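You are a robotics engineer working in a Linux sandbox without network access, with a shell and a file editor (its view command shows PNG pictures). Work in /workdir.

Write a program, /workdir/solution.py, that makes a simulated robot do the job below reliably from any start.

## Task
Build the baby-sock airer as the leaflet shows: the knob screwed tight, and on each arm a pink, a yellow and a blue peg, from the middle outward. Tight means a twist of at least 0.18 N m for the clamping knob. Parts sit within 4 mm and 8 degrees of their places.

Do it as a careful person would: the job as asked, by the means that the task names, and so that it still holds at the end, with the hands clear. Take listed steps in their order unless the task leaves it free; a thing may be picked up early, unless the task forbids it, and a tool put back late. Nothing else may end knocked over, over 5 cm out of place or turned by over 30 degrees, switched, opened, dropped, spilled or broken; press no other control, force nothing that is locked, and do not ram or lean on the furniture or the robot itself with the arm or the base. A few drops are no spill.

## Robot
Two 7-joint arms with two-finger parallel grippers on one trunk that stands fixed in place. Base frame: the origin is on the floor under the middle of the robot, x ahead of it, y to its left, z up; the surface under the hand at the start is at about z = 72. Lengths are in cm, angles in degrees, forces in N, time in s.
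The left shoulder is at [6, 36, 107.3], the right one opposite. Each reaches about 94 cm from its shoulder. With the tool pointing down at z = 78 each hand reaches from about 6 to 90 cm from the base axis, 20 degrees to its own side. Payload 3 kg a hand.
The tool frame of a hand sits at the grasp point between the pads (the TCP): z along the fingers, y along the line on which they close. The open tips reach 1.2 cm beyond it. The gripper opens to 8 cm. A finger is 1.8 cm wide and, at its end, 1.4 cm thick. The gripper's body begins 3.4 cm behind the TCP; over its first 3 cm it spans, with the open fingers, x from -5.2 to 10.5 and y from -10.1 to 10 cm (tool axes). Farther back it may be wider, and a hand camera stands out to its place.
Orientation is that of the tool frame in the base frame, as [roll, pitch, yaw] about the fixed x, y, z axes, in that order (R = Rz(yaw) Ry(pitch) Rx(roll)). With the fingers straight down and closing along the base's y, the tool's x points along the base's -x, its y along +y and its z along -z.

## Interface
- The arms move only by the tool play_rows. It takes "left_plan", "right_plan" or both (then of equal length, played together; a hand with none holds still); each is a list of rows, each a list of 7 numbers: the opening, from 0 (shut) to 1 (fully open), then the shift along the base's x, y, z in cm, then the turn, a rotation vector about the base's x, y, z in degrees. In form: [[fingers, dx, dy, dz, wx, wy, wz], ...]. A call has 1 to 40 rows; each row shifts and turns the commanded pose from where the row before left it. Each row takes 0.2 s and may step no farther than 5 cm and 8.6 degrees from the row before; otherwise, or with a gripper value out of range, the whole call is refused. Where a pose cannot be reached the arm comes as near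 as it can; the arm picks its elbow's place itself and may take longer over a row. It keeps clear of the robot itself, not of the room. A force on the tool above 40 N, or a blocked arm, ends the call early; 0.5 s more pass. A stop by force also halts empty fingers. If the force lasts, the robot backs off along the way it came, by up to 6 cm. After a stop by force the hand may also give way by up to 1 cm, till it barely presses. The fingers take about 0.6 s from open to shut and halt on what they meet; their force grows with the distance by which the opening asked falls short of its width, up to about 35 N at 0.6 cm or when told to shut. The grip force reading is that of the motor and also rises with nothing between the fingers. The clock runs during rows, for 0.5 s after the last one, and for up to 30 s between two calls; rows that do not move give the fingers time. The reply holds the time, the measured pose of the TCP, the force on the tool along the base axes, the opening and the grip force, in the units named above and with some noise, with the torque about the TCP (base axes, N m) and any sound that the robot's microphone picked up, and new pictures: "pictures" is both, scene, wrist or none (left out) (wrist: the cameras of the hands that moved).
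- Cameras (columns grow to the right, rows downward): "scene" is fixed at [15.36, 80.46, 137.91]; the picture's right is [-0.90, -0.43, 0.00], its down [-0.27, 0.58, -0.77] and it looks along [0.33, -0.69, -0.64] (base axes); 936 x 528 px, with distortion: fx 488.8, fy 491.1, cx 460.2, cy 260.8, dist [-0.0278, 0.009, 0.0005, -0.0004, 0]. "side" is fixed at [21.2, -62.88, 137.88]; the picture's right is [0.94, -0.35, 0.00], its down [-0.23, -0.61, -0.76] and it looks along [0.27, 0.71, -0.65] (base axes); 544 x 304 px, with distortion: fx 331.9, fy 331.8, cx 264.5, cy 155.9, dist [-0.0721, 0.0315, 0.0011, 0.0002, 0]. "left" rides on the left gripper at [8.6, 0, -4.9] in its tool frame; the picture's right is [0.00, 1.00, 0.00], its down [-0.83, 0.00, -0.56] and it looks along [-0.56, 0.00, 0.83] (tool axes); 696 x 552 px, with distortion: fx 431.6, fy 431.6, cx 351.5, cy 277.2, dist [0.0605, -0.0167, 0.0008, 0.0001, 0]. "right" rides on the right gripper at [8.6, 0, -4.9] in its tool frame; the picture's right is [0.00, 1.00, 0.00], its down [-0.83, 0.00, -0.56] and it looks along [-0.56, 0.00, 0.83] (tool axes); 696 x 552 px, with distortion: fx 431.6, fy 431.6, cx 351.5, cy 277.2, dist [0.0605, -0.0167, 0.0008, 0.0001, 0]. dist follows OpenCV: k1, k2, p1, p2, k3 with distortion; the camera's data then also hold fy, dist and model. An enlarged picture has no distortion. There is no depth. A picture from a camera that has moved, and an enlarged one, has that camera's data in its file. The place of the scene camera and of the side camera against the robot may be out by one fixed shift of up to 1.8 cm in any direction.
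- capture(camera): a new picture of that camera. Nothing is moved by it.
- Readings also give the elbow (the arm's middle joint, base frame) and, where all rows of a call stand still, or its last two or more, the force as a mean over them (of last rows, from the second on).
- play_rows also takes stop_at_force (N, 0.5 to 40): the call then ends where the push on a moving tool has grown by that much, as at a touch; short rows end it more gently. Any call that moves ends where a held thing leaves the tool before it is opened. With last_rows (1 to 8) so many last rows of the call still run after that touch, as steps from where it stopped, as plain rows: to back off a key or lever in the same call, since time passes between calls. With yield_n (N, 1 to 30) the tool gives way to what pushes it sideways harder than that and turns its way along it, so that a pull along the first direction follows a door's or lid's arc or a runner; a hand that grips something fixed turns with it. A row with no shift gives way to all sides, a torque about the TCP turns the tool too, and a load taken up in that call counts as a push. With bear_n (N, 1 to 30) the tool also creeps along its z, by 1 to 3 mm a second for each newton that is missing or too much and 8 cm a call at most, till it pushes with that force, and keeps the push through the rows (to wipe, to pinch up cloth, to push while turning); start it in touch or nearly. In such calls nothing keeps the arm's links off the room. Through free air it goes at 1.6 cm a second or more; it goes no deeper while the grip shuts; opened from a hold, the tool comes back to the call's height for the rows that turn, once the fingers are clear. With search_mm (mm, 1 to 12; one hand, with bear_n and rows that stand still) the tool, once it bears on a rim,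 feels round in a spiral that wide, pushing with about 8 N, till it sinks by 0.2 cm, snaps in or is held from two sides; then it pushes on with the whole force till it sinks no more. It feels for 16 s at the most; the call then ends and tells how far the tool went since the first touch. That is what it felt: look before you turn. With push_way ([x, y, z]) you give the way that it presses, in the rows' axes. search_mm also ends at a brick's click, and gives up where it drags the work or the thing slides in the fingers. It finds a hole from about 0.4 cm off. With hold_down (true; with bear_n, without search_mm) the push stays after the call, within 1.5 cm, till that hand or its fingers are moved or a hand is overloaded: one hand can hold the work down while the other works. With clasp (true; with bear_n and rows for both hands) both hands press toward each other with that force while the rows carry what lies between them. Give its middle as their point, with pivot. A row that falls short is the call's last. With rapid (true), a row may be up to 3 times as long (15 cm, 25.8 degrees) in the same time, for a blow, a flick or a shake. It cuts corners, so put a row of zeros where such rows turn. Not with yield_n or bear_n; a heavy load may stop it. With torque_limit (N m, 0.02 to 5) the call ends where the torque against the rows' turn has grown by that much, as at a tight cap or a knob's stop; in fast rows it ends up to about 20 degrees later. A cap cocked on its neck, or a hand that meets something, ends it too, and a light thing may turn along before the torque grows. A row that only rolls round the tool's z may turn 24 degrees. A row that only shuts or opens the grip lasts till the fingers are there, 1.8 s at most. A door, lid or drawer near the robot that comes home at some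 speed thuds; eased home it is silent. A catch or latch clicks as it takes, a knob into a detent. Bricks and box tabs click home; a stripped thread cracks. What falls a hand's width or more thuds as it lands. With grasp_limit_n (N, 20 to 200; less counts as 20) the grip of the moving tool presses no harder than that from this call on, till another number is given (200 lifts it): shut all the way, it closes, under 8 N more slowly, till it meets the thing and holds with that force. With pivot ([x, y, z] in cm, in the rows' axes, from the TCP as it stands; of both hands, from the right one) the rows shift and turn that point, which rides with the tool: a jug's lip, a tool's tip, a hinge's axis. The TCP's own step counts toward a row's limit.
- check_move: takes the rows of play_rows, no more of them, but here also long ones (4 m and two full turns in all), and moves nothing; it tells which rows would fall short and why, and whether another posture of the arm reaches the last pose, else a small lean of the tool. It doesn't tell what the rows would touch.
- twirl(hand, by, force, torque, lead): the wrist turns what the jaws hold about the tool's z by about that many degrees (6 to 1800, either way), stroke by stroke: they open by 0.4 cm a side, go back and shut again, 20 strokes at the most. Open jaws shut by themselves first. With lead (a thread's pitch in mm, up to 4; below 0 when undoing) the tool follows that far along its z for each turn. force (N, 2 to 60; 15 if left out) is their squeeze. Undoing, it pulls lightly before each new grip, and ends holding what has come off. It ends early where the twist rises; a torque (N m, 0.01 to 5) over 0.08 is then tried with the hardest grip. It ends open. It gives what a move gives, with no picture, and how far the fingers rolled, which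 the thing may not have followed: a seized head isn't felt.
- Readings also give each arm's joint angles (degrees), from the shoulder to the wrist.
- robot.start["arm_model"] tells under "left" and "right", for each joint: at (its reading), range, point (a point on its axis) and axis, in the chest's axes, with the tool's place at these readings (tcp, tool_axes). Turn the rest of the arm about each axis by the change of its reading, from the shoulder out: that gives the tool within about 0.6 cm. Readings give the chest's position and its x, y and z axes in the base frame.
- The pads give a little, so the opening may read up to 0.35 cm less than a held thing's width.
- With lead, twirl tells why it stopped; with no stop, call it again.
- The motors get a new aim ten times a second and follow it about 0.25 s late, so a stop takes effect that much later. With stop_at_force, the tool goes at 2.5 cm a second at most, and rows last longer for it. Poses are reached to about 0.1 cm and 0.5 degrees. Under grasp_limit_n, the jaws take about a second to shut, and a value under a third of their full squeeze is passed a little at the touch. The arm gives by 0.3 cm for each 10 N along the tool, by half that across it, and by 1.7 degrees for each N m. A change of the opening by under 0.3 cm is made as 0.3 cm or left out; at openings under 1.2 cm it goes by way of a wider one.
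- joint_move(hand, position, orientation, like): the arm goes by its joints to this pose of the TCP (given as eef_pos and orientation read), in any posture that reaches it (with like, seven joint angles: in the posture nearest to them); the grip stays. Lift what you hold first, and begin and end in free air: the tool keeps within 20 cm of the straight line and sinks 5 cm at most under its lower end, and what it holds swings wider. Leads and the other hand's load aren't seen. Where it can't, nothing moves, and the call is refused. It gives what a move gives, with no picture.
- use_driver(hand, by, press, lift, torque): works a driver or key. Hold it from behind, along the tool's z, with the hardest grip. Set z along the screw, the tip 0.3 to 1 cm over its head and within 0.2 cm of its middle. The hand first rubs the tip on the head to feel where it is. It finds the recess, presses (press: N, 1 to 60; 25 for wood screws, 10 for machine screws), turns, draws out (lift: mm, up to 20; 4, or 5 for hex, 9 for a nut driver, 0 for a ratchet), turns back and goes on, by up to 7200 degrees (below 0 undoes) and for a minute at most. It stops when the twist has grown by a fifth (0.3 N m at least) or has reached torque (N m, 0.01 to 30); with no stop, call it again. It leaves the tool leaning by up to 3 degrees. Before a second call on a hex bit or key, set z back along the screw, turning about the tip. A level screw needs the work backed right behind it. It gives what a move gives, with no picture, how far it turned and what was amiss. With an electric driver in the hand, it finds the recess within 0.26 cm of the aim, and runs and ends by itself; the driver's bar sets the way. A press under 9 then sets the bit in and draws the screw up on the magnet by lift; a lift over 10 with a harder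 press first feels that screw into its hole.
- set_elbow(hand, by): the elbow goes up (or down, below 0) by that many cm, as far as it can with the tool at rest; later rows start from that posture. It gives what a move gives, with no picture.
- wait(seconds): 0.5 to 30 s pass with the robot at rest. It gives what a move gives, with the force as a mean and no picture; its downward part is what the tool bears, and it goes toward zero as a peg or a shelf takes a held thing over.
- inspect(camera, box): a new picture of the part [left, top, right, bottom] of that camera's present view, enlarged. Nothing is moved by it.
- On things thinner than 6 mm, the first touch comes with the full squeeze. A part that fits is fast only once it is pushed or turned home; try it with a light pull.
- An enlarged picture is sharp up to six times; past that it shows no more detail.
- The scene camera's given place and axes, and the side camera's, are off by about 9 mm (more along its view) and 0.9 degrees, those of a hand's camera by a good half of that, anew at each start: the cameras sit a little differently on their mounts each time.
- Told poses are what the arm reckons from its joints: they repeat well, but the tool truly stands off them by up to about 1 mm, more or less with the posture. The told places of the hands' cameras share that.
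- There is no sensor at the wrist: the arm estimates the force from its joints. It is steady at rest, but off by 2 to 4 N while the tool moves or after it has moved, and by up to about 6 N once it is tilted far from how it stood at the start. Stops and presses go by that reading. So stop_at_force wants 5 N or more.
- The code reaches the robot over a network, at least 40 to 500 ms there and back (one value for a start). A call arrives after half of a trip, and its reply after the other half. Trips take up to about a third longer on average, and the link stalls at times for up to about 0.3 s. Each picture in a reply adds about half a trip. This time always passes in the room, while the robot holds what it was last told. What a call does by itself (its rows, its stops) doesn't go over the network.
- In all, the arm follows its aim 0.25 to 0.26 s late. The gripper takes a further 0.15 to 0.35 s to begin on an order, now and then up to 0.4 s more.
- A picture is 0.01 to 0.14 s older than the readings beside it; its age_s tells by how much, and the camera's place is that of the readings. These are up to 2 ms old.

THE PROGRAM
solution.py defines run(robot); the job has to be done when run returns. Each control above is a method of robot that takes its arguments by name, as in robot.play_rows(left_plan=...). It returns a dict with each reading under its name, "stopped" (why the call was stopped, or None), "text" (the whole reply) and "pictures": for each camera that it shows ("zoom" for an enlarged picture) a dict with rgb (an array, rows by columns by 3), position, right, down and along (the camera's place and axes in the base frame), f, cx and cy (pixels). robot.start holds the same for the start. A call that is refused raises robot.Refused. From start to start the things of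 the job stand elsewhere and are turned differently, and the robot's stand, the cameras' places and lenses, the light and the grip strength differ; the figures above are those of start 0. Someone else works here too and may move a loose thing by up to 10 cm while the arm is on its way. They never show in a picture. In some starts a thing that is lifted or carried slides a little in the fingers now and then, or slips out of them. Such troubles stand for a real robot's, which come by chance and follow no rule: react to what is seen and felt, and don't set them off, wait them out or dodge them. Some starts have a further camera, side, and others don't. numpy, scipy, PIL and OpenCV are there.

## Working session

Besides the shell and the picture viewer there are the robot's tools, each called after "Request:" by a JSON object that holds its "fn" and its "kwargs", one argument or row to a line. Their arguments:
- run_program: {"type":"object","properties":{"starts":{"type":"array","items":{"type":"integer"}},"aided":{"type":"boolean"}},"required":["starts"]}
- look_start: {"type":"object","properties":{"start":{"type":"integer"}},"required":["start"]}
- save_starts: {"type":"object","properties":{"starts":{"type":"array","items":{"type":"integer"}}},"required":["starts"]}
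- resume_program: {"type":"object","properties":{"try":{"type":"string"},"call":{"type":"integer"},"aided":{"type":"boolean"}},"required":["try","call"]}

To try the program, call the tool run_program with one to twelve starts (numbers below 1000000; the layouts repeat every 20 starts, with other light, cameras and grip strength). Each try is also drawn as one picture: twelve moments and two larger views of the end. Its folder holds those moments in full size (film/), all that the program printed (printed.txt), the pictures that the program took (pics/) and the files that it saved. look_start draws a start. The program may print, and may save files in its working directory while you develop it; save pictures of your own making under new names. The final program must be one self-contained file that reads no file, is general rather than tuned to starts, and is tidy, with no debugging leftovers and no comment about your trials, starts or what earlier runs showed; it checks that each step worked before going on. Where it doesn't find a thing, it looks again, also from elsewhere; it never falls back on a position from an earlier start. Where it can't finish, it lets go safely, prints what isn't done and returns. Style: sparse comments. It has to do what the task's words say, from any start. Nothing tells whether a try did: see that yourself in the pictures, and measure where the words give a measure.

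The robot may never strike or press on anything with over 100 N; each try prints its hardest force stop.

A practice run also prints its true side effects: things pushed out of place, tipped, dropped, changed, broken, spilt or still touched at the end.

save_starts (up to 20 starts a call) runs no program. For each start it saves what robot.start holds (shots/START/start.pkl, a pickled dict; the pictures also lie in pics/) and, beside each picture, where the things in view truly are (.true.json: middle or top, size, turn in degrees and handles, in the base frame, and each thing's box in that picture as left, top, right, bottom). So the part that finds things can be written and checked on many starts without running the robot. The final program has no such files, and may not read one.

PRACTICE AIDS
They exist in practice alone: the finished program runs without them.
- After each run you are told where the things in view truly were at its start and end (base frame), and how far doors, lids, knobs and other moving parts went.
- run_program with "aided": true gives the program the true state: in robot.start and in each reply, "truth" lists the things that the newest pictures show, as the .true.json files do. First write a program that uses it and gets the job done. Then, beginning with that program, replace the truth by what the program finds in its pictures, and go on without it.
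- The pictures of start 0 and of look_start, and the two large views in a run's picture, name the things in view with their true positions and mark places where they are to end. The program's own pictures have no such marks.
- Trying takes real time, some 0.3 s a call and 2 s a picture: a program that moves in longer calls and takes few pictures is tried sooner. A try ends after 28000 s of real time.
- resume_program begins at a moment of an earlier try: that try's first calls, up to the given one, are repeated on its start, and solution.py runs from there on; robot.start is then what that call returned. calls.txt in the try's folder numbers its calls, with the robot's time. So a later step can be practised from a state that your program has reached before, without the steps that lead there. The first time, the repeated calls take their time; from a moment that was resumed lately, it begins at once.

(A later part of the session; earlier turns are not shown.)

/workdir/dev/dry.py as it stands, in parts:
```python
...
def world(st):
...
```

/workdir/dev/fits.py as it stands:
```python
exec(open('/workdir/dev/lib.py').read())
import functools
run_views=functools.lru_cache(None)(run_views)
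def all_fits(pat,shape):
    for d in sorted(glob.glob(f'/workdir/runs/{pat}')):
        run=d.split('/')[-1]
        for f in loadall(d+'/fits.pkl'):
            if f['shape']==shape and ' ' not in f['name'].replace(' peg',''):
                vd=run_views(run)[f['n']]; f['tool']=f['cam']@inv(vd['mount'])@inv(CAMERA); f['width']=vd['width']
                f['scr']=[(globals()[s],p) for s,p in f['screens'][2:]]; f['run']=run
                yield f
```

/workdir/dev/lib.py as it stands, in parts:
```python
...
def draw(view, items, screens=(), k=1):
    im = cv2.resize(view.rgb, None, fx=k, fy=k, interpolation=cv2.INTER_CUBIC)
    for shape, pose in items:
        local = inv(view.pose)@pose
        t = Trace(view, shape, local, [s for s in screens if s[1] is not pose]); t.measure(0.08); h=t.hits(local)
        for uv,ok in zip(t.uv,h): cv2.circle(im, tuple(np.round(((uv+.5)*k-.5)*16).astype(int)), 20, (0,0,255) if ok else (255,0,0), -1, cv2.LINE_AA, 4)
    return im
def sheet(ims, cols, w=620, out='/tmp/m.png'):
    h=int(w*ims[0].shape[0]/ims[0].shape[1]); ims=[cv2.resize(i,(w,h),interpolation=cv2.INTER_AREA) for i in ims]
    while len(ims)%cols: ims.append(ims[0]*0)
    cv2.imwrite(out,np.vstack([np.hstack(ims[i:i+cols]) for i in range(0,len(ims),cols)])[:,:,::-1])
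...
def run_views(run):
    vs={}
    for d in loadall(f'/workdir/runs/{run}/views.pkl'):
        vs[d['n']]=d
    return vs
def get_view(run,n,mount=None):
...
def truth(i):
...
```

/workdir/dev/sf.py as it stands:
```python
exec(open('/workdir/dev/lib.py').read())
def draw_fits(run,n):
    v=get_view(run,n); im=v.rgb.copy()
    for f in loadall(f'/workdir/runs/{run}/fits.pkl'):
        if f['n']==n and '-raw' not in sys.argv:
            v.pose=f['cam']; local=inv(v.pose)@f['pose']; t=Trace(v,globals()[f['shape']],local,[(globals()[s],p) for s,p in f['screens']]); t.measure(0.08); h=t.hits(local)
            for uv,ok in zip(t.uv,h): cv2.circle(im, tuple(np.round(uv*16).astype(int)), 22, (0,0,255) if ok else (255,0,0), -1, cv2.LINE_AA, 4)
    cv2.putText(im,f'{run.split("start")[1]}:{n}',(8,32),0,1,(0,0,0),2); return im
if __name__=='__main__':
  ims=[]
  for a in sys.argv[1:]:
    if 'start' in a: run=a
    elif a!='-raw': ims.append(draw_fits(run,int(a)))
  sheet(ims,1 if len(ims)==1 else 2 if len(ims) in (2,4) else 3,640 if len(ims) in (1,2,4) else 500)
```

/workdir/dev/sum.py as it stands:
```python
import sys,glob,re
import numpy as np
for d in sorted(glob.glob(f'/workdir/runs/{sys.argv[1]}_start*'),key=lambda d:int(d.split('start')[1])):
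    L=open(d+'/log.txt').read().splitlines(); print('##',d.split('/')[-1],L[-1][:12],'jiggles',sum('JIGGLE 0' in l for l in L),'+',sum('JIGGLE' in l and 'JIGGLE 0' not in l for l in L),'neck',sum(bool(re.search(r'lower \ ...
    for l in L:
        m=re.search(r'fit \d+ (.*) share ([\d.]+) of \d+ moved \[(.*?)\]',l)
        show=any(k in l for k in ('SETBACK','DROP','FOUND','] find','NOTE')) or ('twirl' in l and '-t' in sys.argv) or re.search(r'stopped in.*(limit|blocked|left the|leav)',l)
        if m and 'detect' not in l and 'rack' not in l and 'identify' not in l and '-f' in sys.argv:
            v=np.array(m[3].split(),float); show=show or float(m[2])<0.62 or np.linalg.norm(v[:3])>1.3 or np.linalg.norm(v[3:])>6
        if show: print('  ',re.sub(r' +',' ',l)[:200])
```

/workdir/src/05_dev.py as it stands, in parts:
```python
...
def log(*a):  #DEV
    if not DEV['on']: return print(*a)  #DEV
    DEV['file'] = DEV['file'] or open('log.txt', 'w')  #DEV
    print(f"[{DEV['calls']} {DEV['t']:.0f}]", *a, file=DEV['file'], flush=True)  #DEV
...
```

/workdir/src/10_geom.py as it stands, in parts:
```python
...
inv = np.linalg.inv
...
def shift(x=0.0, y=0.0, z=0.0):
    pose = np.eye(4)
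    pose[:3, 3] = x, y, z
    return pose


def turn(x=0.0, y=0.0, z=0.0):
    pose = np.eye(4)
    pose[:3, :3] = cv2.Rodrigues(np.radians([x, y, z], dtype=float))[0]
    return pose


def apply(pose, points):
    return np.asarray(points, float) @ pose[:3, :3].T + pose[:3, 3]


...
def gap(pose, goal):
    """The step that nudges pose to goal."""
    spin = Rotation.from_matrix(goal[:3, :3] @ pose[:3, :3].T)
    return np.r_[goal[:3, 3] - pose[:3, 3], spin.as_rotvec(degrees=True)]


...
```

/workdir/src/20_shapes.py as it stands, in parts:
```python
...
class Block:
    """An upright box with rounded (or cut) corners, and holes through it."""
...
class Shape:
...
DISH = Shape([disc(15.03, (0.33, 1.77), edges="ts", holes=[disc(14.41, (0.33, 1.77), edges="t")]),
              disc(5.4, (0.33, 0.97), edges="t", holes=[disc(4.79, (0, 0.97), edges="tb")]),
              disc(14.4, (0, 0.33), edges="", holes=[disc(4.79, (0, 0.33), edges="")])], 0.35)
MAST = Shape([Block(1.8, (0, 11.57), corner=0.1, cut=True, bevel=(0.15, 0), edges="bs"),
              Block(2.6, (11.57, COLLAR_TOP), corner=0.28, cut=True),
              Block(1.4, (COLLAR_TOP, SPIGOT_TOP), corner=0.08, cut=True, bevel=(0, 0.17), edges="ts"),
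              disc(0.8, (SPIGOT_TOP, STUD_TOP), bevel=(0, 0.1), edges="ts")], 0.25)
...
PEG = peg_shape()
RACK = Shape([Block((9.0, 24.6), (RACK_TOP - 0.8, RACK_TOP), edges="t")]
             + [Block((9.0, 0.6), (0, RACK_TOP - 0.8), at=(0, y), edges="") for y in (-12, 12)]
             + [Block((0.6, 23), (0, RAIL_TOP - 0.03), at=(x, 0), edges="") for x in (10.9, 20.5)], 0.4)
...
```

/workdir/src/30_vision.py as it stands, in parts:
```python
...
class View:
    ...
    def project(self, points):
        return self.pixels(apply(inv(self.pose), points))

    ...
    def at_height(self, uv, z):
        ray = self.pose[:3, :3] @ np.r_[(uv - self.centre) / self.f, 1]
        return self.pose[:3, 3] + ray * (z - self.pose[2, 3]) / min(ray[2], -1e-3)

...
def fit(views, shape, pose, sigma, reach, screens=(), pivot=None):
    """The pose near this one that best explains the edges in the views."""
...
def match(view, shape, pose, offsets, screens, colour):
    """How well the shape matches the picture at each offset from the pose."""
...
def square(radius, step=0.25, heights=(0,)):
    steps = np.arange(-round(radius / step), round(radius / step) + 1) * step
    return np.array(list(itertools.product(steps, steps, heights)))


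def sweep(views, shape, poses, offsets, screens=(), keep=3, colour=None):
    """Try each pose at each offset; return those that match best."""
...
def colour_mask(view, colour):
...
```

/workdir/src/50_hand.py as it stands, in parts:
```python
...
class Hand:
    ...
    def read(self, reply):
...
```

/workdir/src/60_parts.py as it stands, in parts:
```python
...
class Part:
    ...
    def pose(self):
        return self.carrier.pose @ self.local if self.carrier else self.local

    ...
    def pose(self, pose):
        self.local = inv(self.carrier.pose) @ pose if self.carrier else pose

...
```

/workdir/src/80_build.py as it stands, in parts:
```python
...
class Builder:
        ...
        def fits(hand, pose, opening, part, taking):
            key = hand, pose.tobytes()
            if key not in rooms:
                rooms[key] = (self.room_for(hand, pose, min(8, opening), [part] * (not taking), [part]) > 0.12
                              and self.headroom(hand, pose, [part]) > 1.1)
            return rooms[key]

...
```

View /tmp/m.png

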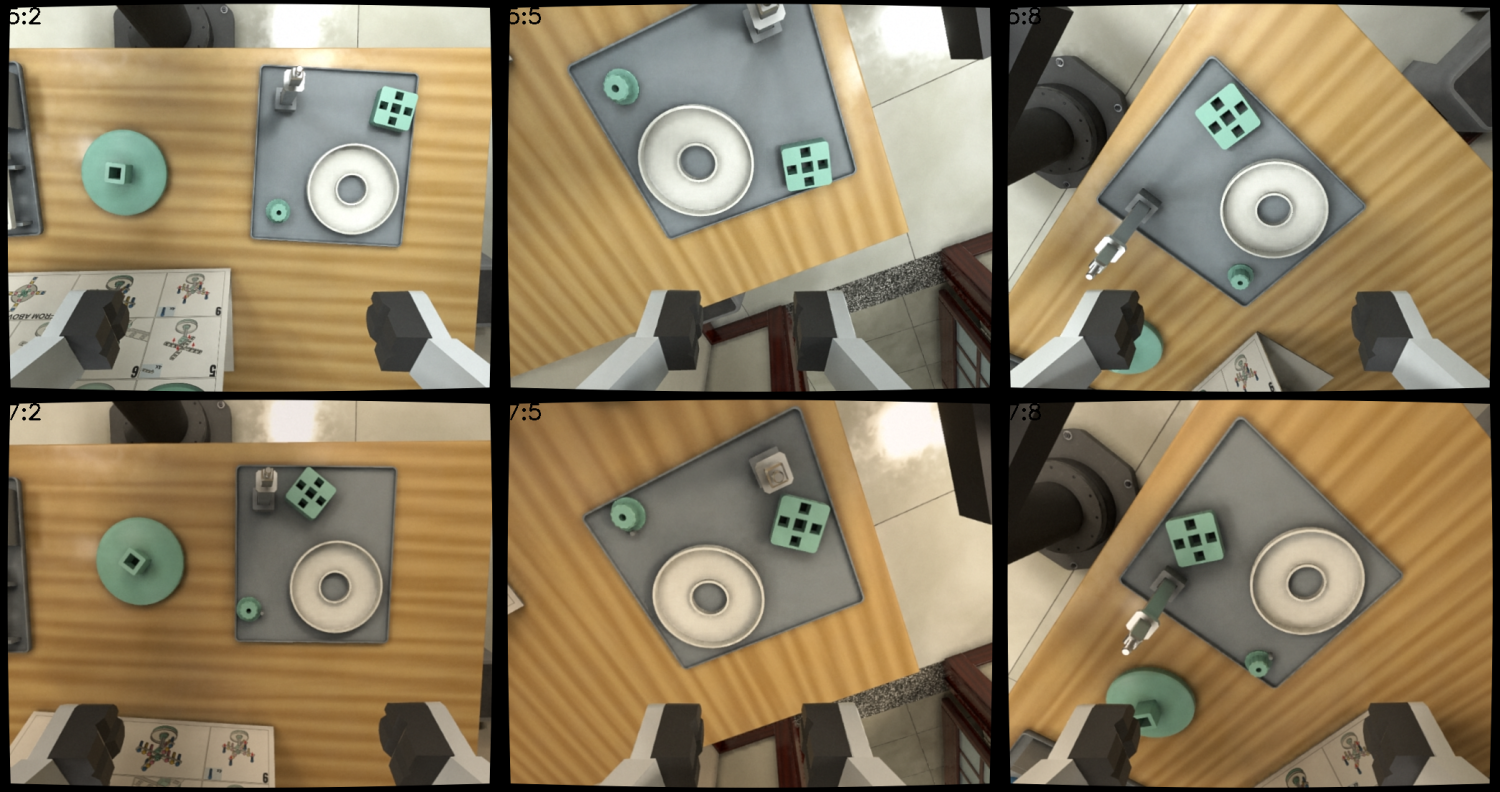

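```bash
cd /workdir; cat > /tmp/t1.py <<'E'
exec(open('/workdir/dev/lib.py').read())
import glob
ims=[]
for run in ['011_start7','011_start5','011_start13','011_start9','011_start1']:
    vd=run_views(run); mount=[d for d in vd.values() if d['hand']=='left'][-1]['mount']
    st=int(run.split('start')[1])
    vs=[get_view(run,n,mount) for n in (2,5,8)]
    mast=[p for s,p in truth(st) if s is MAST][0]
    for v in vs[:1]:
        m=np.uint8(~colour_mask(v,'wood')&~colour_mask(v,'yellow'))
        m=cv2.morphologyEx(m,cv2.MORPH_OPEN,np.ones((7,7),np.uint8))
        n,lab=cv2.connectedComponents(m)
        dish=[p for s,p in truth(st) if s is DISH][0]
        u,w=v.project(dish[:3,3]+[4,0,0]).astype(int)
        c=max(cv2.findContours(np.uint8(lab==lab[w,u]),cv2.RETR_EXTERNAL,cv2.CHAIN_APPROX_NONE)[0],key=len)[:,0]
        P=apply(inv(mast),np.array([v.at_height(uv,73) for uv in c]))
        print(run,np.percentile(P[:,0],[8,92]),np.percentile(P[:,1],[8,92]))
    if run in('011_start7','011_start13'):
      for v in vs:
        uv=v.project(mast[:3,3]).astype(int); x0,y0=np.clip(uv-90,0,v.size-180); ims.append(cv2.resize(v.rgb[y0:y0+180,x0:x0+180],None,fx=3,fy=3,interpolation=cv2.INTER_CUBIC))
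sheet(ims,3,500)
E
python3 /tmp/t1.py
```

```text
011_start7 [-21.464   4.589] [-5.862 23.327]
011_start5 [-38.652  47.668] [-16.347  53.237]
011_start13 [-21.636   4.597] [-5.881 23.358]
011_start9 [-21.575   4.526] [-5.879 23.323]
011_start1 [-21.58    4.491] [-5.74  23.457]
```

View /tmp/m.png

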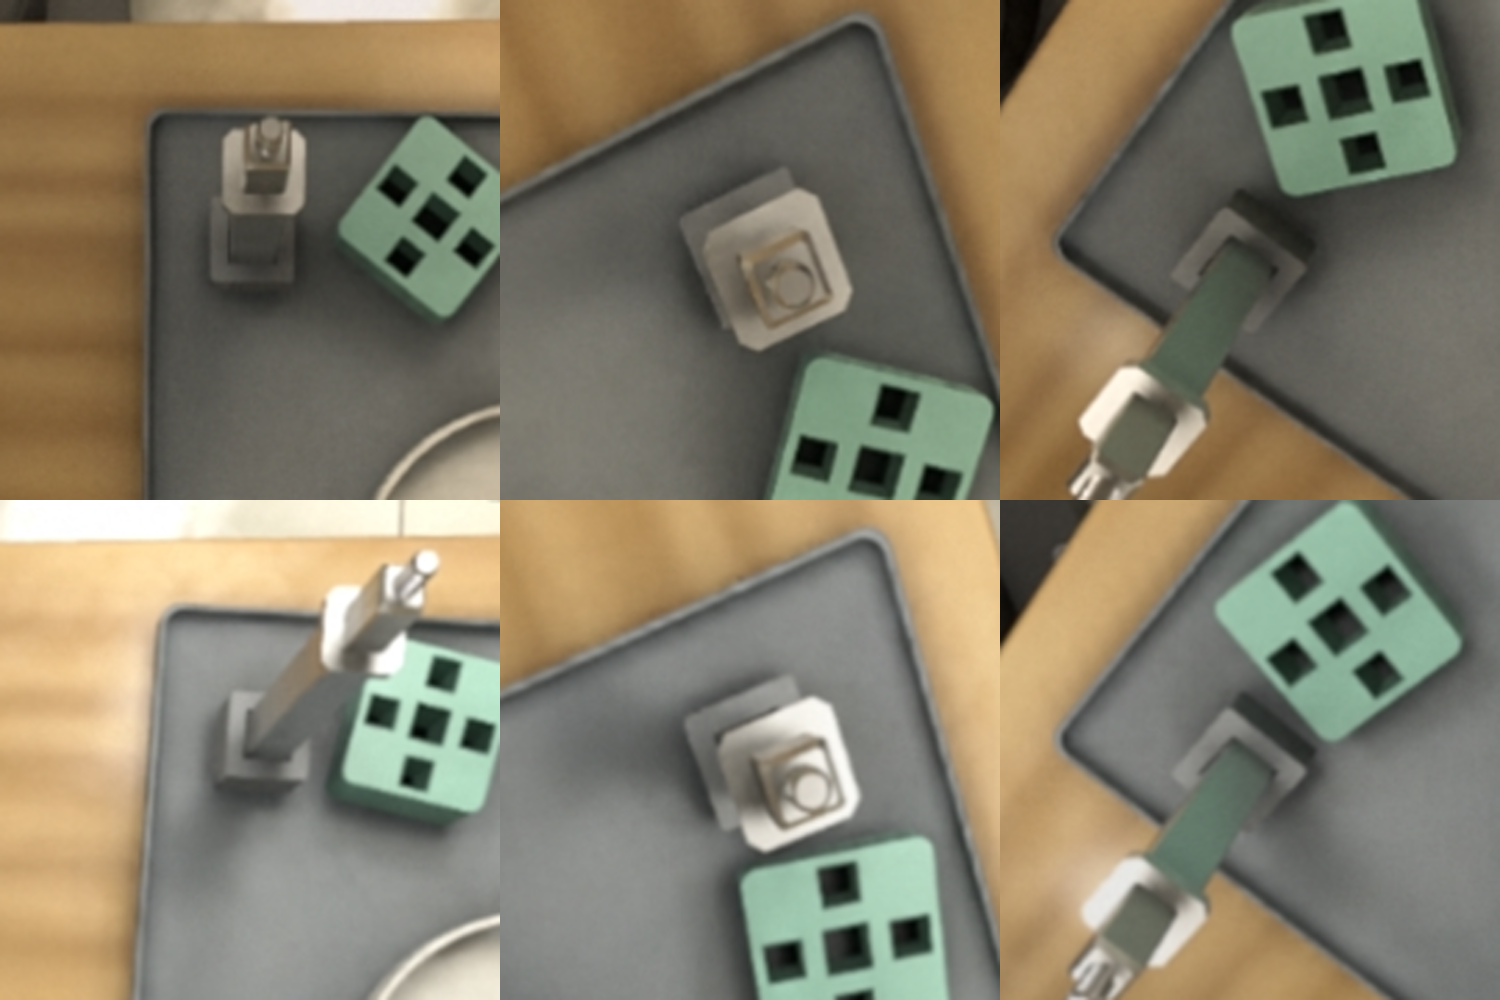

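```bash
cd /workdir; cat > /tmp/t2.py <<'E'
exec(open('/workdir/dev/lib.py').read())
data=[]
for run in ['011_start7','011_start5','011_start13','011_start9']:
    vd=run_views(run); mount=[d for d in vd.values() if d['hand']=='left'][-1]['mount']
    st=int(run.split('start')[1])
    vs=[get_view(run,n,mount) for n in (2,5,8)]
    T=truth(st); mast=[p for s,p in T if s is MAST][0]
    data.append((vs,mast@turn(z=90)@shift(8.8,8.55,-0.5),T,mast))
def tray(a,b,h,t=0.3):
    return Shape([Block((a,b),(0,h),corner=0.8,edges="t",holes=[Block((a-2*t,b-2*t),(0,h),corner=0.5,edges="t")])],0.6)
for a,b,h in [(29.1,25.9,1.0),(29.1,25.9,1.2),(29.1,25.9,1.4),(28.9,25.7,1.2),(29.3,26.1,1.2),(29.0,25.8,1.3)]:
    S=tray(a,b,h); out=[]
    for vs,p,T,mast in data:
        f=fit(vs,S,p,(0.3,0.3,0.3,0.1,0.1,1),0.3,T); out.append(np.r_[f.share,f.pose[2,3],apply(inv(f.pose),mast[:3,3])[:2]])
    print(a,b,h,np.mean(out,0))
S=tray(29.1,25.9,1.2); vs,p,T,mast=data[2]; f=fit(vs,S,p,(0.3,0.3,0.3,0.1,0.1,1),0.3,T)
H=Shape([Block(3.3,(0.5,2.4),corner=0.2,edges='ts')],0.3)
sheet([draw(v,[(S,f.pose),(H,mast@shift(z=-.5))],T,2) for v in vs[1:]],2,900)
E
python3 /tmp/t2.py
```

```text
29.1 25.9 1.0 [ 0.732 71.912 -8.816 -8.63 ]
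29.1 25.9 1.2 [ 0.697 71.887 -8.807 -8.495]
29.1 25.9 1.4 [ 0.702 71.693 -8.807 -8.491]
28.9 25.7 1.2 [ 0.708 71.989 -8.788 -8.573]
29.3 26.1 1.2 [ 0.655 71.81  -8.88  -8.508]
29.0 25.8 1.3 [ 0.702 71.87  -8.808 -8.577]
```

View /tmp/m.png

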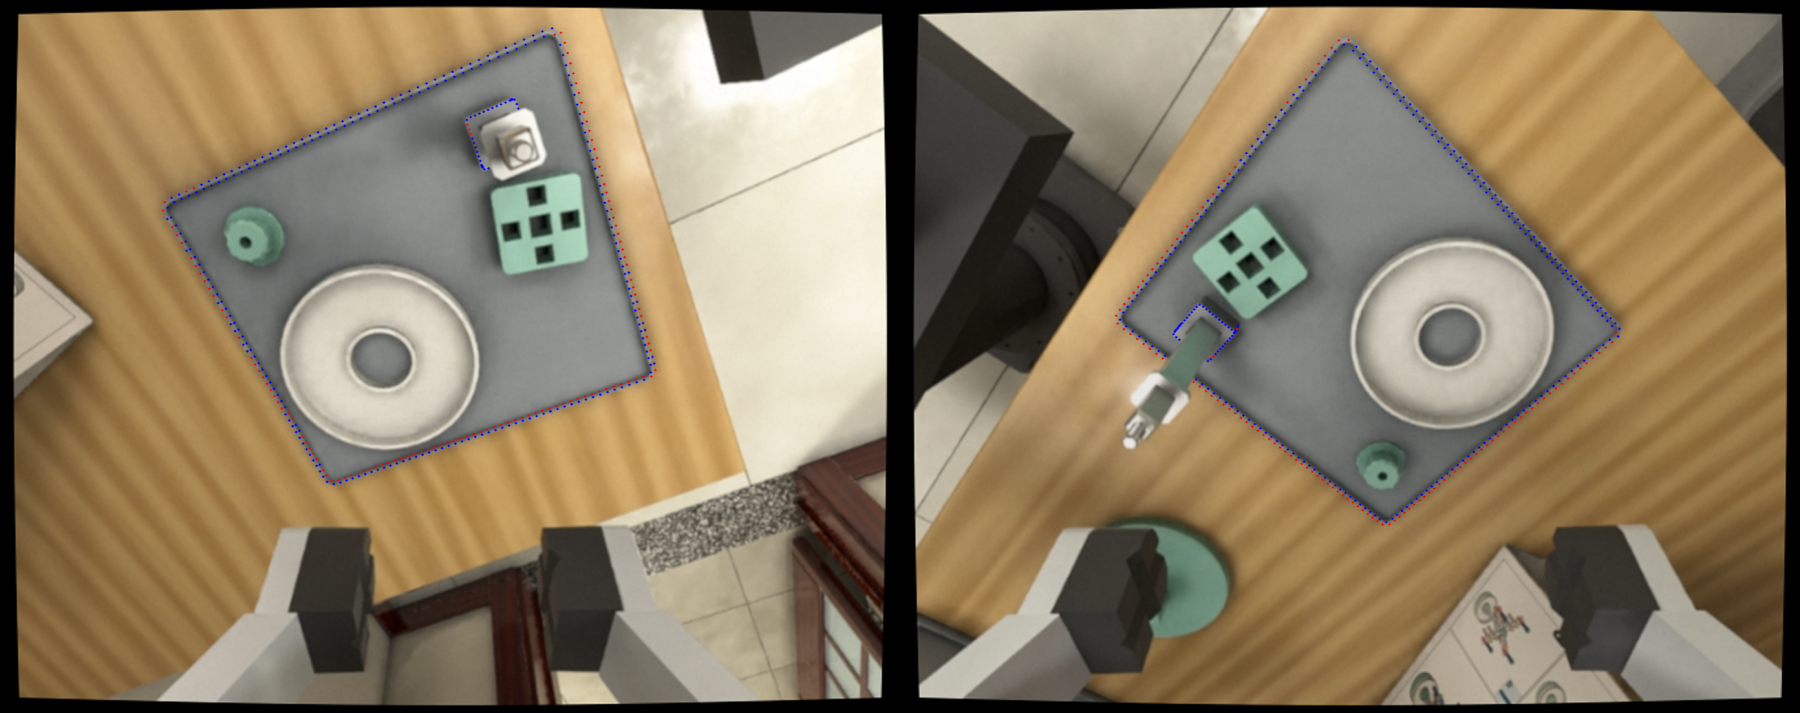

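```bash
cd /workdir; python3 dev/sum.py 011 | cut -c1-150; grep -n -B9 -A3 "did not get there" runs/011_start9/log.txt | sed 's/  */ /g' | cut -c1-190 | head -40; cat > /tmp/t3.py <<'E'
exec(open('/workdir/dev/lib.py').read())
ims=[]
for run in ['011_start7','011_start13']:
    vd=run_views(run); 
    mount=[d for d in vd.values() if d['hand']=='right'][-1]['mount']
    vs=[get_view(run,n,mount) for n in (3,6,9)]
    exec(open('/workdir/dev/dry.py').read().split("if __name__")[0])
    b=world(int(run.split('start')[1])); rack=b.table.rack
    S=Shape([Block((29.6,27.2),(0,1.2),at=(9,0),corner=0.8,edges="t")],0.6)
    ims+=[draw(v,[(S,rack),(RACK,rack)],(),2) for v in vs[:1]]
sheet(ims,2,900)
E
python3 /tmp/t3.py
```

```text
## 011_start1 [317 672] No jiggles 3 + 2 neck 3
   [317 672] SETBACK the blue peg does not go in
## 011_start3 [301 743]    jiggles 3 + 0 neck 4
## 011_start5 [66 190] Not jiggles 0 + 0 neck 0
   [26 62] SETBACK the mast is not where it was
   [26 62] find mast [37.14 32.03 80.81]
   [66 190] SETBACK the mast cannot be found
## 011_start6 [91 202] Not jiggles 0 + 0 neck 0
   [52 116] SETBACK the arm is not where it was
   [52 116] find arm [ 60.44 -23.91 74.35]
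   [64 150] FOUND arm [ 58.1 -26.83 73.93] tilt 18 yaw -4
   [91 202] SETBACK no hand can take the arm to its place
## 011_start7 [9 16] Not f jiggles 0 + 0 neck 0
## 011_start8 [283 618]    jiggles 0 + 0 neck 6
## 011_start9 [295 656]    jiggles 1 + 1 neck 2
   [125 353] SETBACK the left hand did not get there (out of reach)
   [127 355] SETBACK the left hand did not get there (out of reach)
## 011_start10 [358 837]    jiggles 4 + 2 neck 6
   [16 38] . play_ l 11 [50.31 34.66 76.87] F [-1.3 2.1 0.8] w 0.0 q [ 22 23 -15 145 26 14 -48] stopped in row 1 (left hand): the held thing left the 
   [16 38] DROP dish [50.27 34.68 76.01]
   [16 38] SETBACK the dish left the fingers
   [16 38] find dish [50.27 34.68 76.01]
   [22 47] FOUND dish [50.2 35.6 73.34] tilt 0 yaw 0
   [67 128] . play_ r 3 [ 52.3 -34.44 78.26] F [ 0.9 1. -1. ] w 0.0 q [ 2 23 0 135 3 33 5] stopped in row 3 (right hand): the held thing left the tool
   [67 128] DROP arm [ 52.55 -34.46 76.72]
   [67 128] SETBACK the arm left the fingers
   [67 128] find arm [ 52.55 -34.46 76.72]
   [75 153] FOUND arm [ 52.42 -34.33 74.38] tilt 0 yaw -7
## 011_start11 [325 823]    jiggles 5 + 1 neck 7
## 011_start13 [308 681]    jiggles 4 + 1 neck 8
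   [38 71] SETBACK the fingers did not get round the hub (stopped in row 8 (left hand): the force on the tool changed by as much as was asked; the com
## 011_start14 [306 718]    jiggles 3 + 1 neck 6
## 011_start19 [278 735] No jiggles 2 + 1 neck 7
   [248 665] SETBACK the yellow peg is not in its place
   [248 665] find yellow peg [ 43.82 -11.38 86.62]
   [278 735] SETBACK the yellow peg cannot be found
248-[120 345] . twirl l 0 [46.68 8.02 90.94] F [ 1.4 -0.3 0.9] w 4.22 q [ 132 -48 -96 134 -60 58 -142] the twist at the wrist rose to the torque asked for {'fingers rolled': 153.0, 'strokes'
249-[121 345] fit 121 knob share 0.86 of 114 moved [ 0.12 0.02 0.06 0.09 0.2 -0. ] at [46.76 7.91 90.1 ]
250-[121 345] seated [ 0.08 0.09 0.06 -0.05 0.21 -0. ] 0.86
251-[122 346] . play_ l 3 [46.68 8.03 94.98] F [1.8 0. 0.8] w 4.22 q [ 128 -47 -89 133 -55 62 -144] 
252-[122 346] ===== pink peg
253-[122 346] choose pink peg left 2.3 lean 0 0 yaw 0 short 0
254-[123 348] . play_ r 4 [ 39.96 -66.03 107.93] F [-0.1 -0.4 0. ] w 3.74 q [-17 -18 -23 135 -7 62 -36] 
255-[124 351] . play_ l 20 [ 41.39 -11.16 93.22] F [ 0.8 0. -0.8] w 3.52 q [164 -72 -91 112 -74 82 -42] {'left hand out of reach, approached as far as the arm can': 'row 11 (row 11: joint 1 
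256-[125 353] . play_ l 10 [ 41.1 -12.14 104.09] F [-0.8 -0.3 0.4] w 3.52 q [164 -51 -90 107 -53 79 -45] {'left hand out of reach, approached as far as the arm can': 'row 4 (row 4: joint 1 a
257:[125 353] SETBACK the left hand did not get there (out of reach)
258-[125 353] choose pink peg left 1.81 lean 0 0 yaw 0 short 0
259-[126 354] . play_ l 7 [ 41.09 -12.15 103.99] F [-0.4 -0.4 1.3] w 3.52 q [164 -50 -91 107 -52 78 -45] {'left hand out of reach, approached as far as the arm can': 'row 1 (row 1: joint 1 a
260-[127 355] . play_ l 8 [ 40.94 -12.35 105.54] F [-0.5 0.1 1.1] w 3.52 q [164 -49 -90 106 -51 79 -45] {'left hand out of reach, approached as far as the arm can': 'row 2 (row 2: joint 1 at
261:[127 355] SETBACK the left hand did not get there (out of reach)
262-[127 355] choose pink peg right 2.24 lean 0 0 yaw 180 short 0
263-[128 361] . play_ l 16 [ 39.98 60.26 107.92] F [0.6 0.1 1.6] w 3.52 q [ 48 -70 -62 136 -56 93 11] 
264-[129 364] . play_ r 13 [ 37.91 -22.73 84.13] F [ 0.1 -1.2 0. ] w 3.46 q [ 27 -2 -4 166 0 17 -69] Traceback (most recent call last):
  File "/tmp/t3.py", line 8, in <module>
    b=world(int(run.split('start')[1])); rack=b.table.rack
                ^^^^^^^^^
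AttributeError: 'function' object has no attribute 'split'
```

View /tmp/m.png

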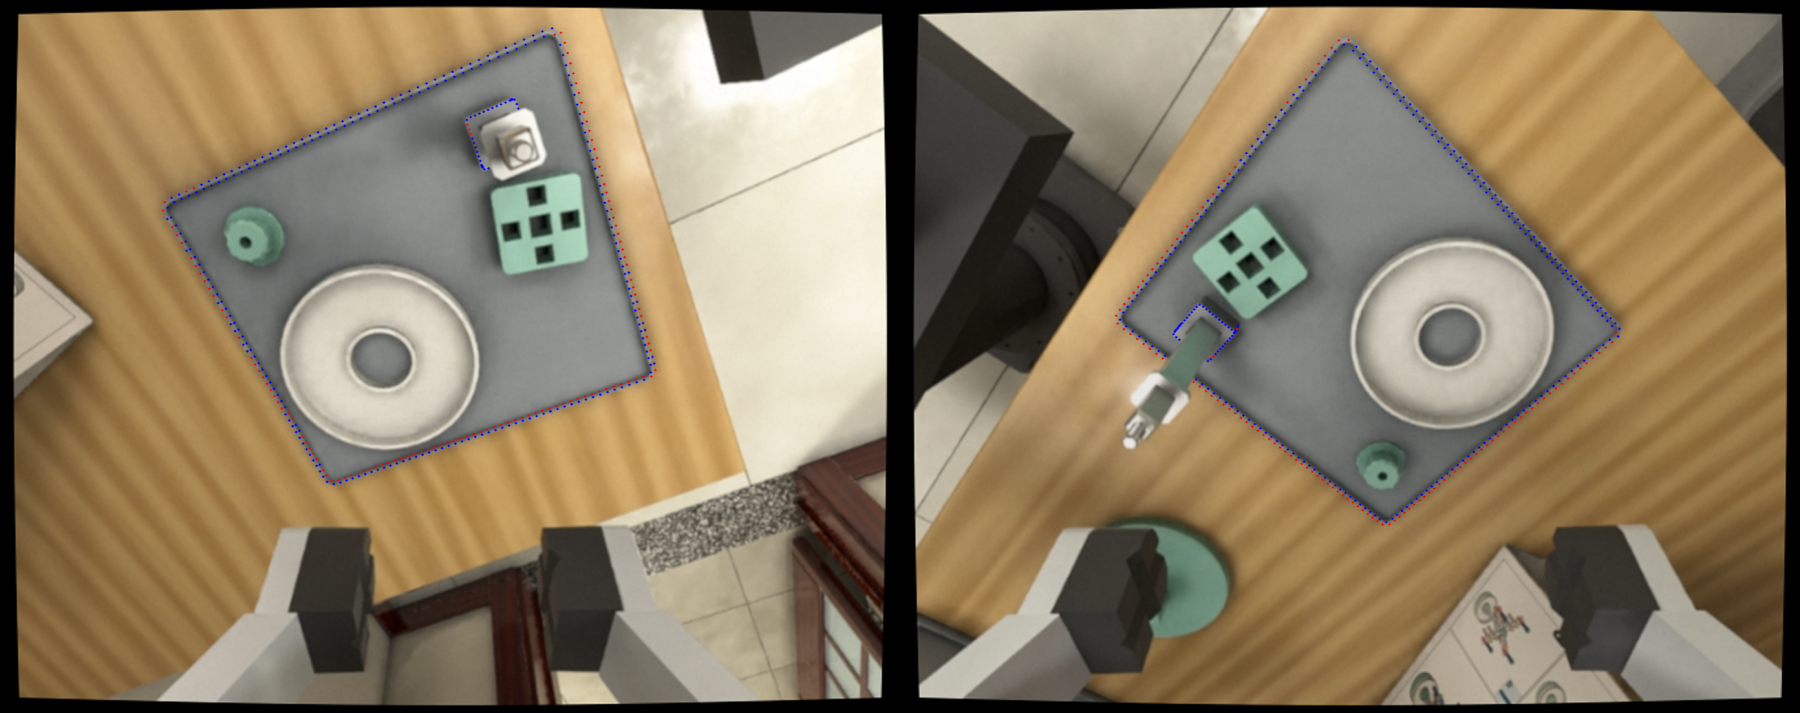

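```bash
cd /workdir; for r in runs/011_start*; do grep "twirl" $r/log.txt | sed 's/.*q \[/[/; s/\].*/]/; s/  */ /g' | tr '\n' ' '; echo; done; sed -i 's/for run in/for rn in/; s/run_views(run)/run_views(rn)/; s/get_view(run/get_view(rn/; s/run.split/rn.split/' /tmp/t3.py; python3 /tmp/t3.py
```

```text
[ 9 10 24 132 -6 38 -179] [ -2 12 35 132 -10 39 -187] [ 8 11 25 132 -6 38 -34] 
[ 6 14 31 129 -10 40 -178] [ -14 20 52 128 -23 42 -209] [ 13 14 25 129 -8 40 -36] 
[ 3 14 30 129 -11 39 -182] [ -27 24 60 128 -31 43 -209] [ -16 19 49 128 -21 41 -160] 
[ 88 -20 -68 154 -32 37 -208] [ 89 -18 -69 154 -32 36 -208] [ 66 -10 -44 156 -14 32 -152] 
[ 0 12 36 132 -11 38 -188] [ -23 19 58 131 -25 41 -209] [ -11 15 47 131 -17 40 -154] 
[ 13 12 35 132 -12 39 -178] [ 3 14 44 132 -15 38 -186] [ 4 14 44 132 -15 38 -128] 
[ 7 11 25 132 -7 39 -180] [ -2 12 34 132 -12 38 -186] [ -2 12 35 133 -12 37 -109] 



[ 24 0 17 146 -1 35 -185] [ 21 0 20 146 -1 33 -184] [ 20 0 20 146 -2 34 -87] 
[ 130 -56 -93 133 -66 65 -190] [ 131 -56 -94 133 -66 64 -190] [ 132 -48 -96 134 -60 58 -142] 
```

View /tmp/m.png

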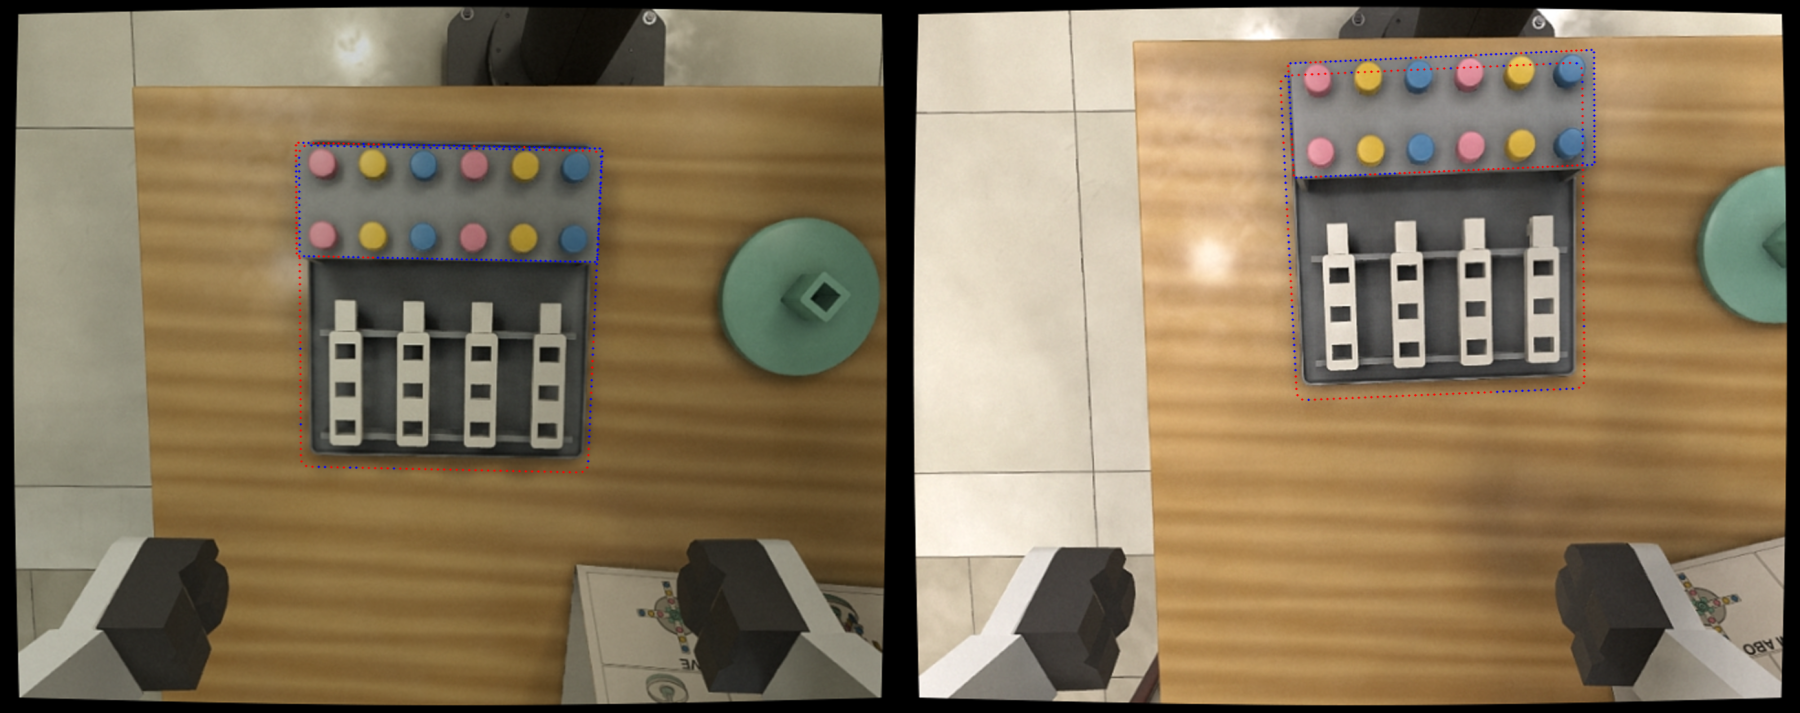

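```bash
cd /workdir; grep -B14 "SETBACK the yellow peg is not" runs/011_start19/log.txt | sed 's/  */ /g' | cut -c1-150; cat > /tmp/t4.py <<'E'
exec(open('/workdir/dev/fits.py').read())
import re
cases=[]
for d in sorted(glob.glob('/workdir/runs/011_*')):
    for l in open(d+'/log.txt'):
        m=re.match(r'\[(\d+) \d+\]\s+seated \[(.*)\] ([\d.]+)',l)
        if m:
            v=np.array(m[2].split(),float)
            cases.append((d.split('/')[-1],int(m[1]),v[2],float(m[3])))
key={(r,n):(h,s) for r,n,h,s in cases}
k=0
for f in all_fits('011_*','PEG'):
    if (f['run'],f['n']) in key:
        h,s=key[f['run'],f['n']]; k+=1
        if h<0.3 and s>0.72 and k%12: continue
        v=get_view(f['run'],f['n']); v.pose=f['cam']; out=[]
        for z in (0,1.12):
            best=None
            for start in [f['start']@shift(z=z)]+sweep([v],PEG,[f['start']@turn(a,b)@shift(z=z) for a in (-5,0,5) for b in (-5,0,5)],square(0.1,0.1),f['scr'],keep=1):
                r=fit([v],PEG,start,(0.08,0.08,0.05,3,3,1),0.3,f['scr'],np.array([0,0,-z]))
                if best is None or r.share>best.share: best=r
            out.append(f"{best.share:.2f} {gap(np.eye(4),inv(f['start'])@best.pose).round(1)}")
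        print(f['run'][9:],f['n'],round(h,2),s,'|',' | '.join(out).replace('  ',' '))
E
python3 /tmp/t4.py; python3 dev/sf.py 011_start19 248
```

```text
[241 654] . play_ r 11 [ 44.19 -11.54 97.13] F [ 0.9 2. -0.7] w 2.0 q [ 14 -3 12 137 24 58 50] 
[242 654] fit 242 yellow peg share 0.94 of 186 moved [ 0.05 -0.06 -0.1 -0.19 -0.3 0.37] at [ 43.94 -11.34 93.19]
[242 654] fit 242 arm share 0.95 of 189 moved [-0.12 0.07 -0.01 0.08 -0.09 -0.35] at [ 43.32 -10.02 87.38]
[243 656] . play_ r 1 [ 44.05 -11.6 96.93] F [ 0.8 1.2 -0.7] w 2.0 q [ 14 -3 12 137 25 58 50] 
[243 656] line up [-0.08 0.02 6.35]
[244 657] . play_ r 1 [ 44. -11.55 96.76] F [ 1.2 1.4 -0.9] w 2.0 q [ 14 -3 12 138 25 57 51] 
[244 657] line up [-0.05 0.02 6.18]
[245 661] . play_ r 20 [ 44.1 -11.58 91.69] F [1.8 1.5 1. ] w 2.0 q [ 15 3 12 139 26 50 48] stopped in row 18 (right hand): the force on the tool chan
[245 661] lower [-0.09 -0.06 1.11] [1.8 1.5 1. ]
[246 663] . play_ r 1 [ 44.02 -11.49 91.7 ] F [ 1.6 2.3 -0.2] w 2.99 q [ 15 3 12 139 26 50 48] 
[247 665] . play_ r 4 [ 43.98 -11.55 95.67] F [0.6 0.9 0.7] w 2.99 q [ 14 -2 12 138 25 56 50] 
[248 665] fit 248 arm share 0.92 of 218 moved [ 0.02 0.01 -0.01 0.16 0.01 0.1 ] at [ 43.33 -10.02 87.37]
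[248 665] fit 248 yellow peg share 0.52 of 77 moved [ 0.21 -0.17 0.56 0.38 0.18 -0.04] at [ 44.03 -11.55 87.18]
[248 665] seated [-0.25 -0.14 0.56 0.04 -0.42 -0.04] 0.52
[248 665] SETBACK the yellow peg is not in its place
1 182 1.53 0.7 | 0.42 [ 0.2 0.  0.  0.6 -0.3 0. ] | 0.91 [ 0.  0.  1.1 -1.2 -0.2 0.3]
1 188 1.49 0.77 | 0.53 [ 0.1 -0.  0.  0.2 4.6 0. ] | 0.94 [ 0.  0.  1.1 0.3 0.5 -0.3]
1 246 1.08 0.92 | 0.55 [ 0.1 -0.1 0. -0.8 4.6 0.1] | 0.98 [ 0. -0.  1.1 -0.  3.7 0. ]
1 266 1.22 0.75 | 0.66 [ 0. -0.1 0. -0.7 -6.6 0.1] | 0.98 [ 0. -0.  1.1 -0.7 -1.2 -0.1]
1 272 1.28 0.78 | 0.77 [ 0. -0.1 0. -0.6 -6.4 0. ] | 0.97 [ 0. -0.1 1.1 -0.6 -0.9 -0. ]
10 209 1.1 0.93 | 0.39 [ 0.2 -0.  0.  4.8 5.2 -0. ] | 0.95 [ 0. -0.  1.1 3.8 4.5 0. ]
10 236 0.97 0.88 | 0.42 [0.2 0. 0. 3.4 0.3 0.1] | 0.98 [-0. -0.  1.1 0.9 1.5 -0.1]
10 242 0.94 0.85 | 0.44 [0.1 0. 0. 3.9 5. 0.1] | 0.98 [-0. -0.  1.1 -0.1 1.9 0.2]
10 248 0.94 0.87 | 0.40 [0.2 0. 0. 4.7 5.2 0. ] | 0.95 [-0. -0.  1.1 1.2 0.7 -0.2]
10 254 -0.02 0.98 | 0.98 [ 0.  0. -0. -0.3 0.2 0.1] | 0.32 [ 0. -0.  1.1 -4.6 -3.6 0.1]
10 267 0.95 0.91 | 0.42 [ 0.  0.  0. -0. -1.4 0. ] | 0.98 [-0.  0.  1.1 -0.4 1.6 0.2]
10 299 1.04 0.9 | 0.36 [ 0.1 -0.  0.  1.9 4.9 -0.1] | 0.92 [ 0. -0.  1.1 -0.2 -0.4 0. ]
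11 166 1.08 0.99 | 0.59 [ 0.1 -0.1 0. -0.2 4.7 -0. ] | 0.99 [-0. -0.1 1.1 -0.  1.6 0.1]
11 199 0.98 0.96 | 0.52 [ 0.2 -0.  0.  0.2 0.5 0. ] | 0.97 [ 0.1 -0.1 1.1 -0.3 -1.2 0.1]
11 205 0.98 0.95 | 0.45 [ 0.2 -0.  0.  0.6 0.3 -0.1] | 0.99 [ 0. -0.  1.1 -0.9 -1.9 0.2]
11 224 1.0 0.96 | 0.57 [ 0.1 -0.1 0. -0.4 -0.1 0.1] | 0.95 [ 0.1 -0.1 1.1 0.5 -0.1 0.2]
11 244 0.93 0.89 | 0.52 [ 0.1 -0.  0.  0.3 4.7 0. ] | 0.98 [ 0. -0.  1.1 -0.9 2.  0.1]
11 276 1.09 0.98 | 0.70 [ 0.1 -0.1 0. -0.2 -5.5 -0. ] | 0.98 [ 0.1 -0.1 1.1 -0.2 -0.1 0.1]
11 282 -0.04 0.98 | 0.98 [ 0. -0. -0. -0.  0.3 -0.1] | 0.43 [-0.  0.1 1.1 -0.6 5.2 -0.1]
13 159 1.08 0.94 | 0.53 [-0.1 -0.1 0.  0.2 0.2 0. ] | 0.96 [ 0. -0.1 1.1 0. -0.3 -0.1]
13 191 1.1 0.96 | 0.55 [-0.2 -0.  0.  0.8 -0.2 0.1] | 0.98 [ 0. -0.  1.1 -0.4 -1.2 -0.1]
13 223 0.65 0.64 | 0.50 [-0.1 -0.  0.  1.1 -0.6 0. ] | 0.95 [ 0. -0.1 1.1 0.1 -0.1 -0.1]
13 229 0.64 0.67 | 0.48 [-0.1 -0.  0.  0.5 0.3 0.1] | 0.96 [ 0. -0.  1.1 -0. -0.2 -0.1]
13 262 0.88 0.84 | 0.56 [-0. -0.  0.  0.9 -0.3 0. ] | 0.98 [ 0. -0.1 1.1 -0. -0.2 0.1]
14 136 1.03 0.98 | 0.56 [-0.1 -0.1 0.  0.5 -0.5 0. ] | 0.99 [ 0. -0.1 1.1 0.1 -0.5 -0.1]
14 169 1.1 0.96 | 0.49 [ 0. -0.  0.  1.4 0.9 0.1] | 0.98 [-0. -0.1 1.1 -0.1 1.2 0.3]
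14 175 1.1 0.98 | 0.50 [ 0. -0.  0.  1.3 0.6 0.1] | 0.97 [-0. -0.1 1.1 0.1 1.3 0.3]
14 194 1.46 0.77 | 0.44 [ 0. -0.1 0. -3.9 4.9 0. ] | 0.92 [ 0. -0.  1.1 0.  1.1 0.2]
14 304 -0.01 0.96 | 0.96 [ 0. -0. -0.  0.1 -0.2 0.5] | 0.34 [ 0.1 -0.1 1.1 -3.  7.1 -0.2]
19 135 1.03 0.92 | 0.65 [ 0.1 -0.  0.  0.9 1. -0. ] | 0.94 [-0. -0.1 1.1 0.6 0.3 0.1]
19 209 1.04 0.95 | 0.46 [-0.1 0.  0. -0.2 -5.  0. ] | 0.95 [-0.  0.  1.1 0.5 -1.4 0.1]
19 215 1.03 0.95 | 0.46 [-0.1 0.  0. -0.4 -4.7 -0. ] | 0.95 [ 0.  0.  1.1 0.2 -0.5 0.1]
19 248 0.56 0.52 | 0.51 [-0.1 -0.1 0.  5.9 -4.5 0. ] | 0.96 [ 0. -0.  1.1 3.2 -3.8 -0.1]
3 137 -0.01 1.0 | 1.00 [-0.  0. -0. -0.5 -0.4 -0.1] | 0.30 [-0.2 0.  1.1 -0.7 -4.4 0. ]
3 201 1.04 0.98 | 0.51 [ 0.1 0.1 0. -0.5 -0.3 0. ] | 1.00 [ 0.  0.1 1.1 0.1 -1.2 -0.1]
3 220 1.01 0.98 | 0.46 [ 0.1 0.  0. -0.  4.9 -0. ] | 0.96 [ 0.  0.  1.1 0.5 1.5 -0.1]
3 279 0.97 0.98 | 0.47 [ 0.1 0.1 0.  0.3 5. -0. ] | 0.99 [ 0.  0.  1.1 0.4 2.2 -0.1]
8 253 -0.02 0.99 | 1.00 [-0. -0.  0.  0.2 -0.2 -0.1] | 0.52 [ 0.  0.1 1.1 -0.6 6.1 -0.1]
9 178 1.08 0.95 | 0.56 [ 0.2 -0.  0.  5.5 5.2 -0. ] | 0.96 [ 0. -0.  1.1 4.  4.5 0.1]
9 184 1.31 0.64 | 0.44 [ 0.2 -0.  0.  5.2 4.1 0. ] | 0.96 [ 0.  0.1 1.1 2.2 -0.6 -0.2]
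9 239 -0.07 0.96 | 1.00 [ 0.  0. -0. -0.5 -0.9 0. ] | 0.52 [-0.3 0.2 1.1 -7.4 -6.6 0.2]
```

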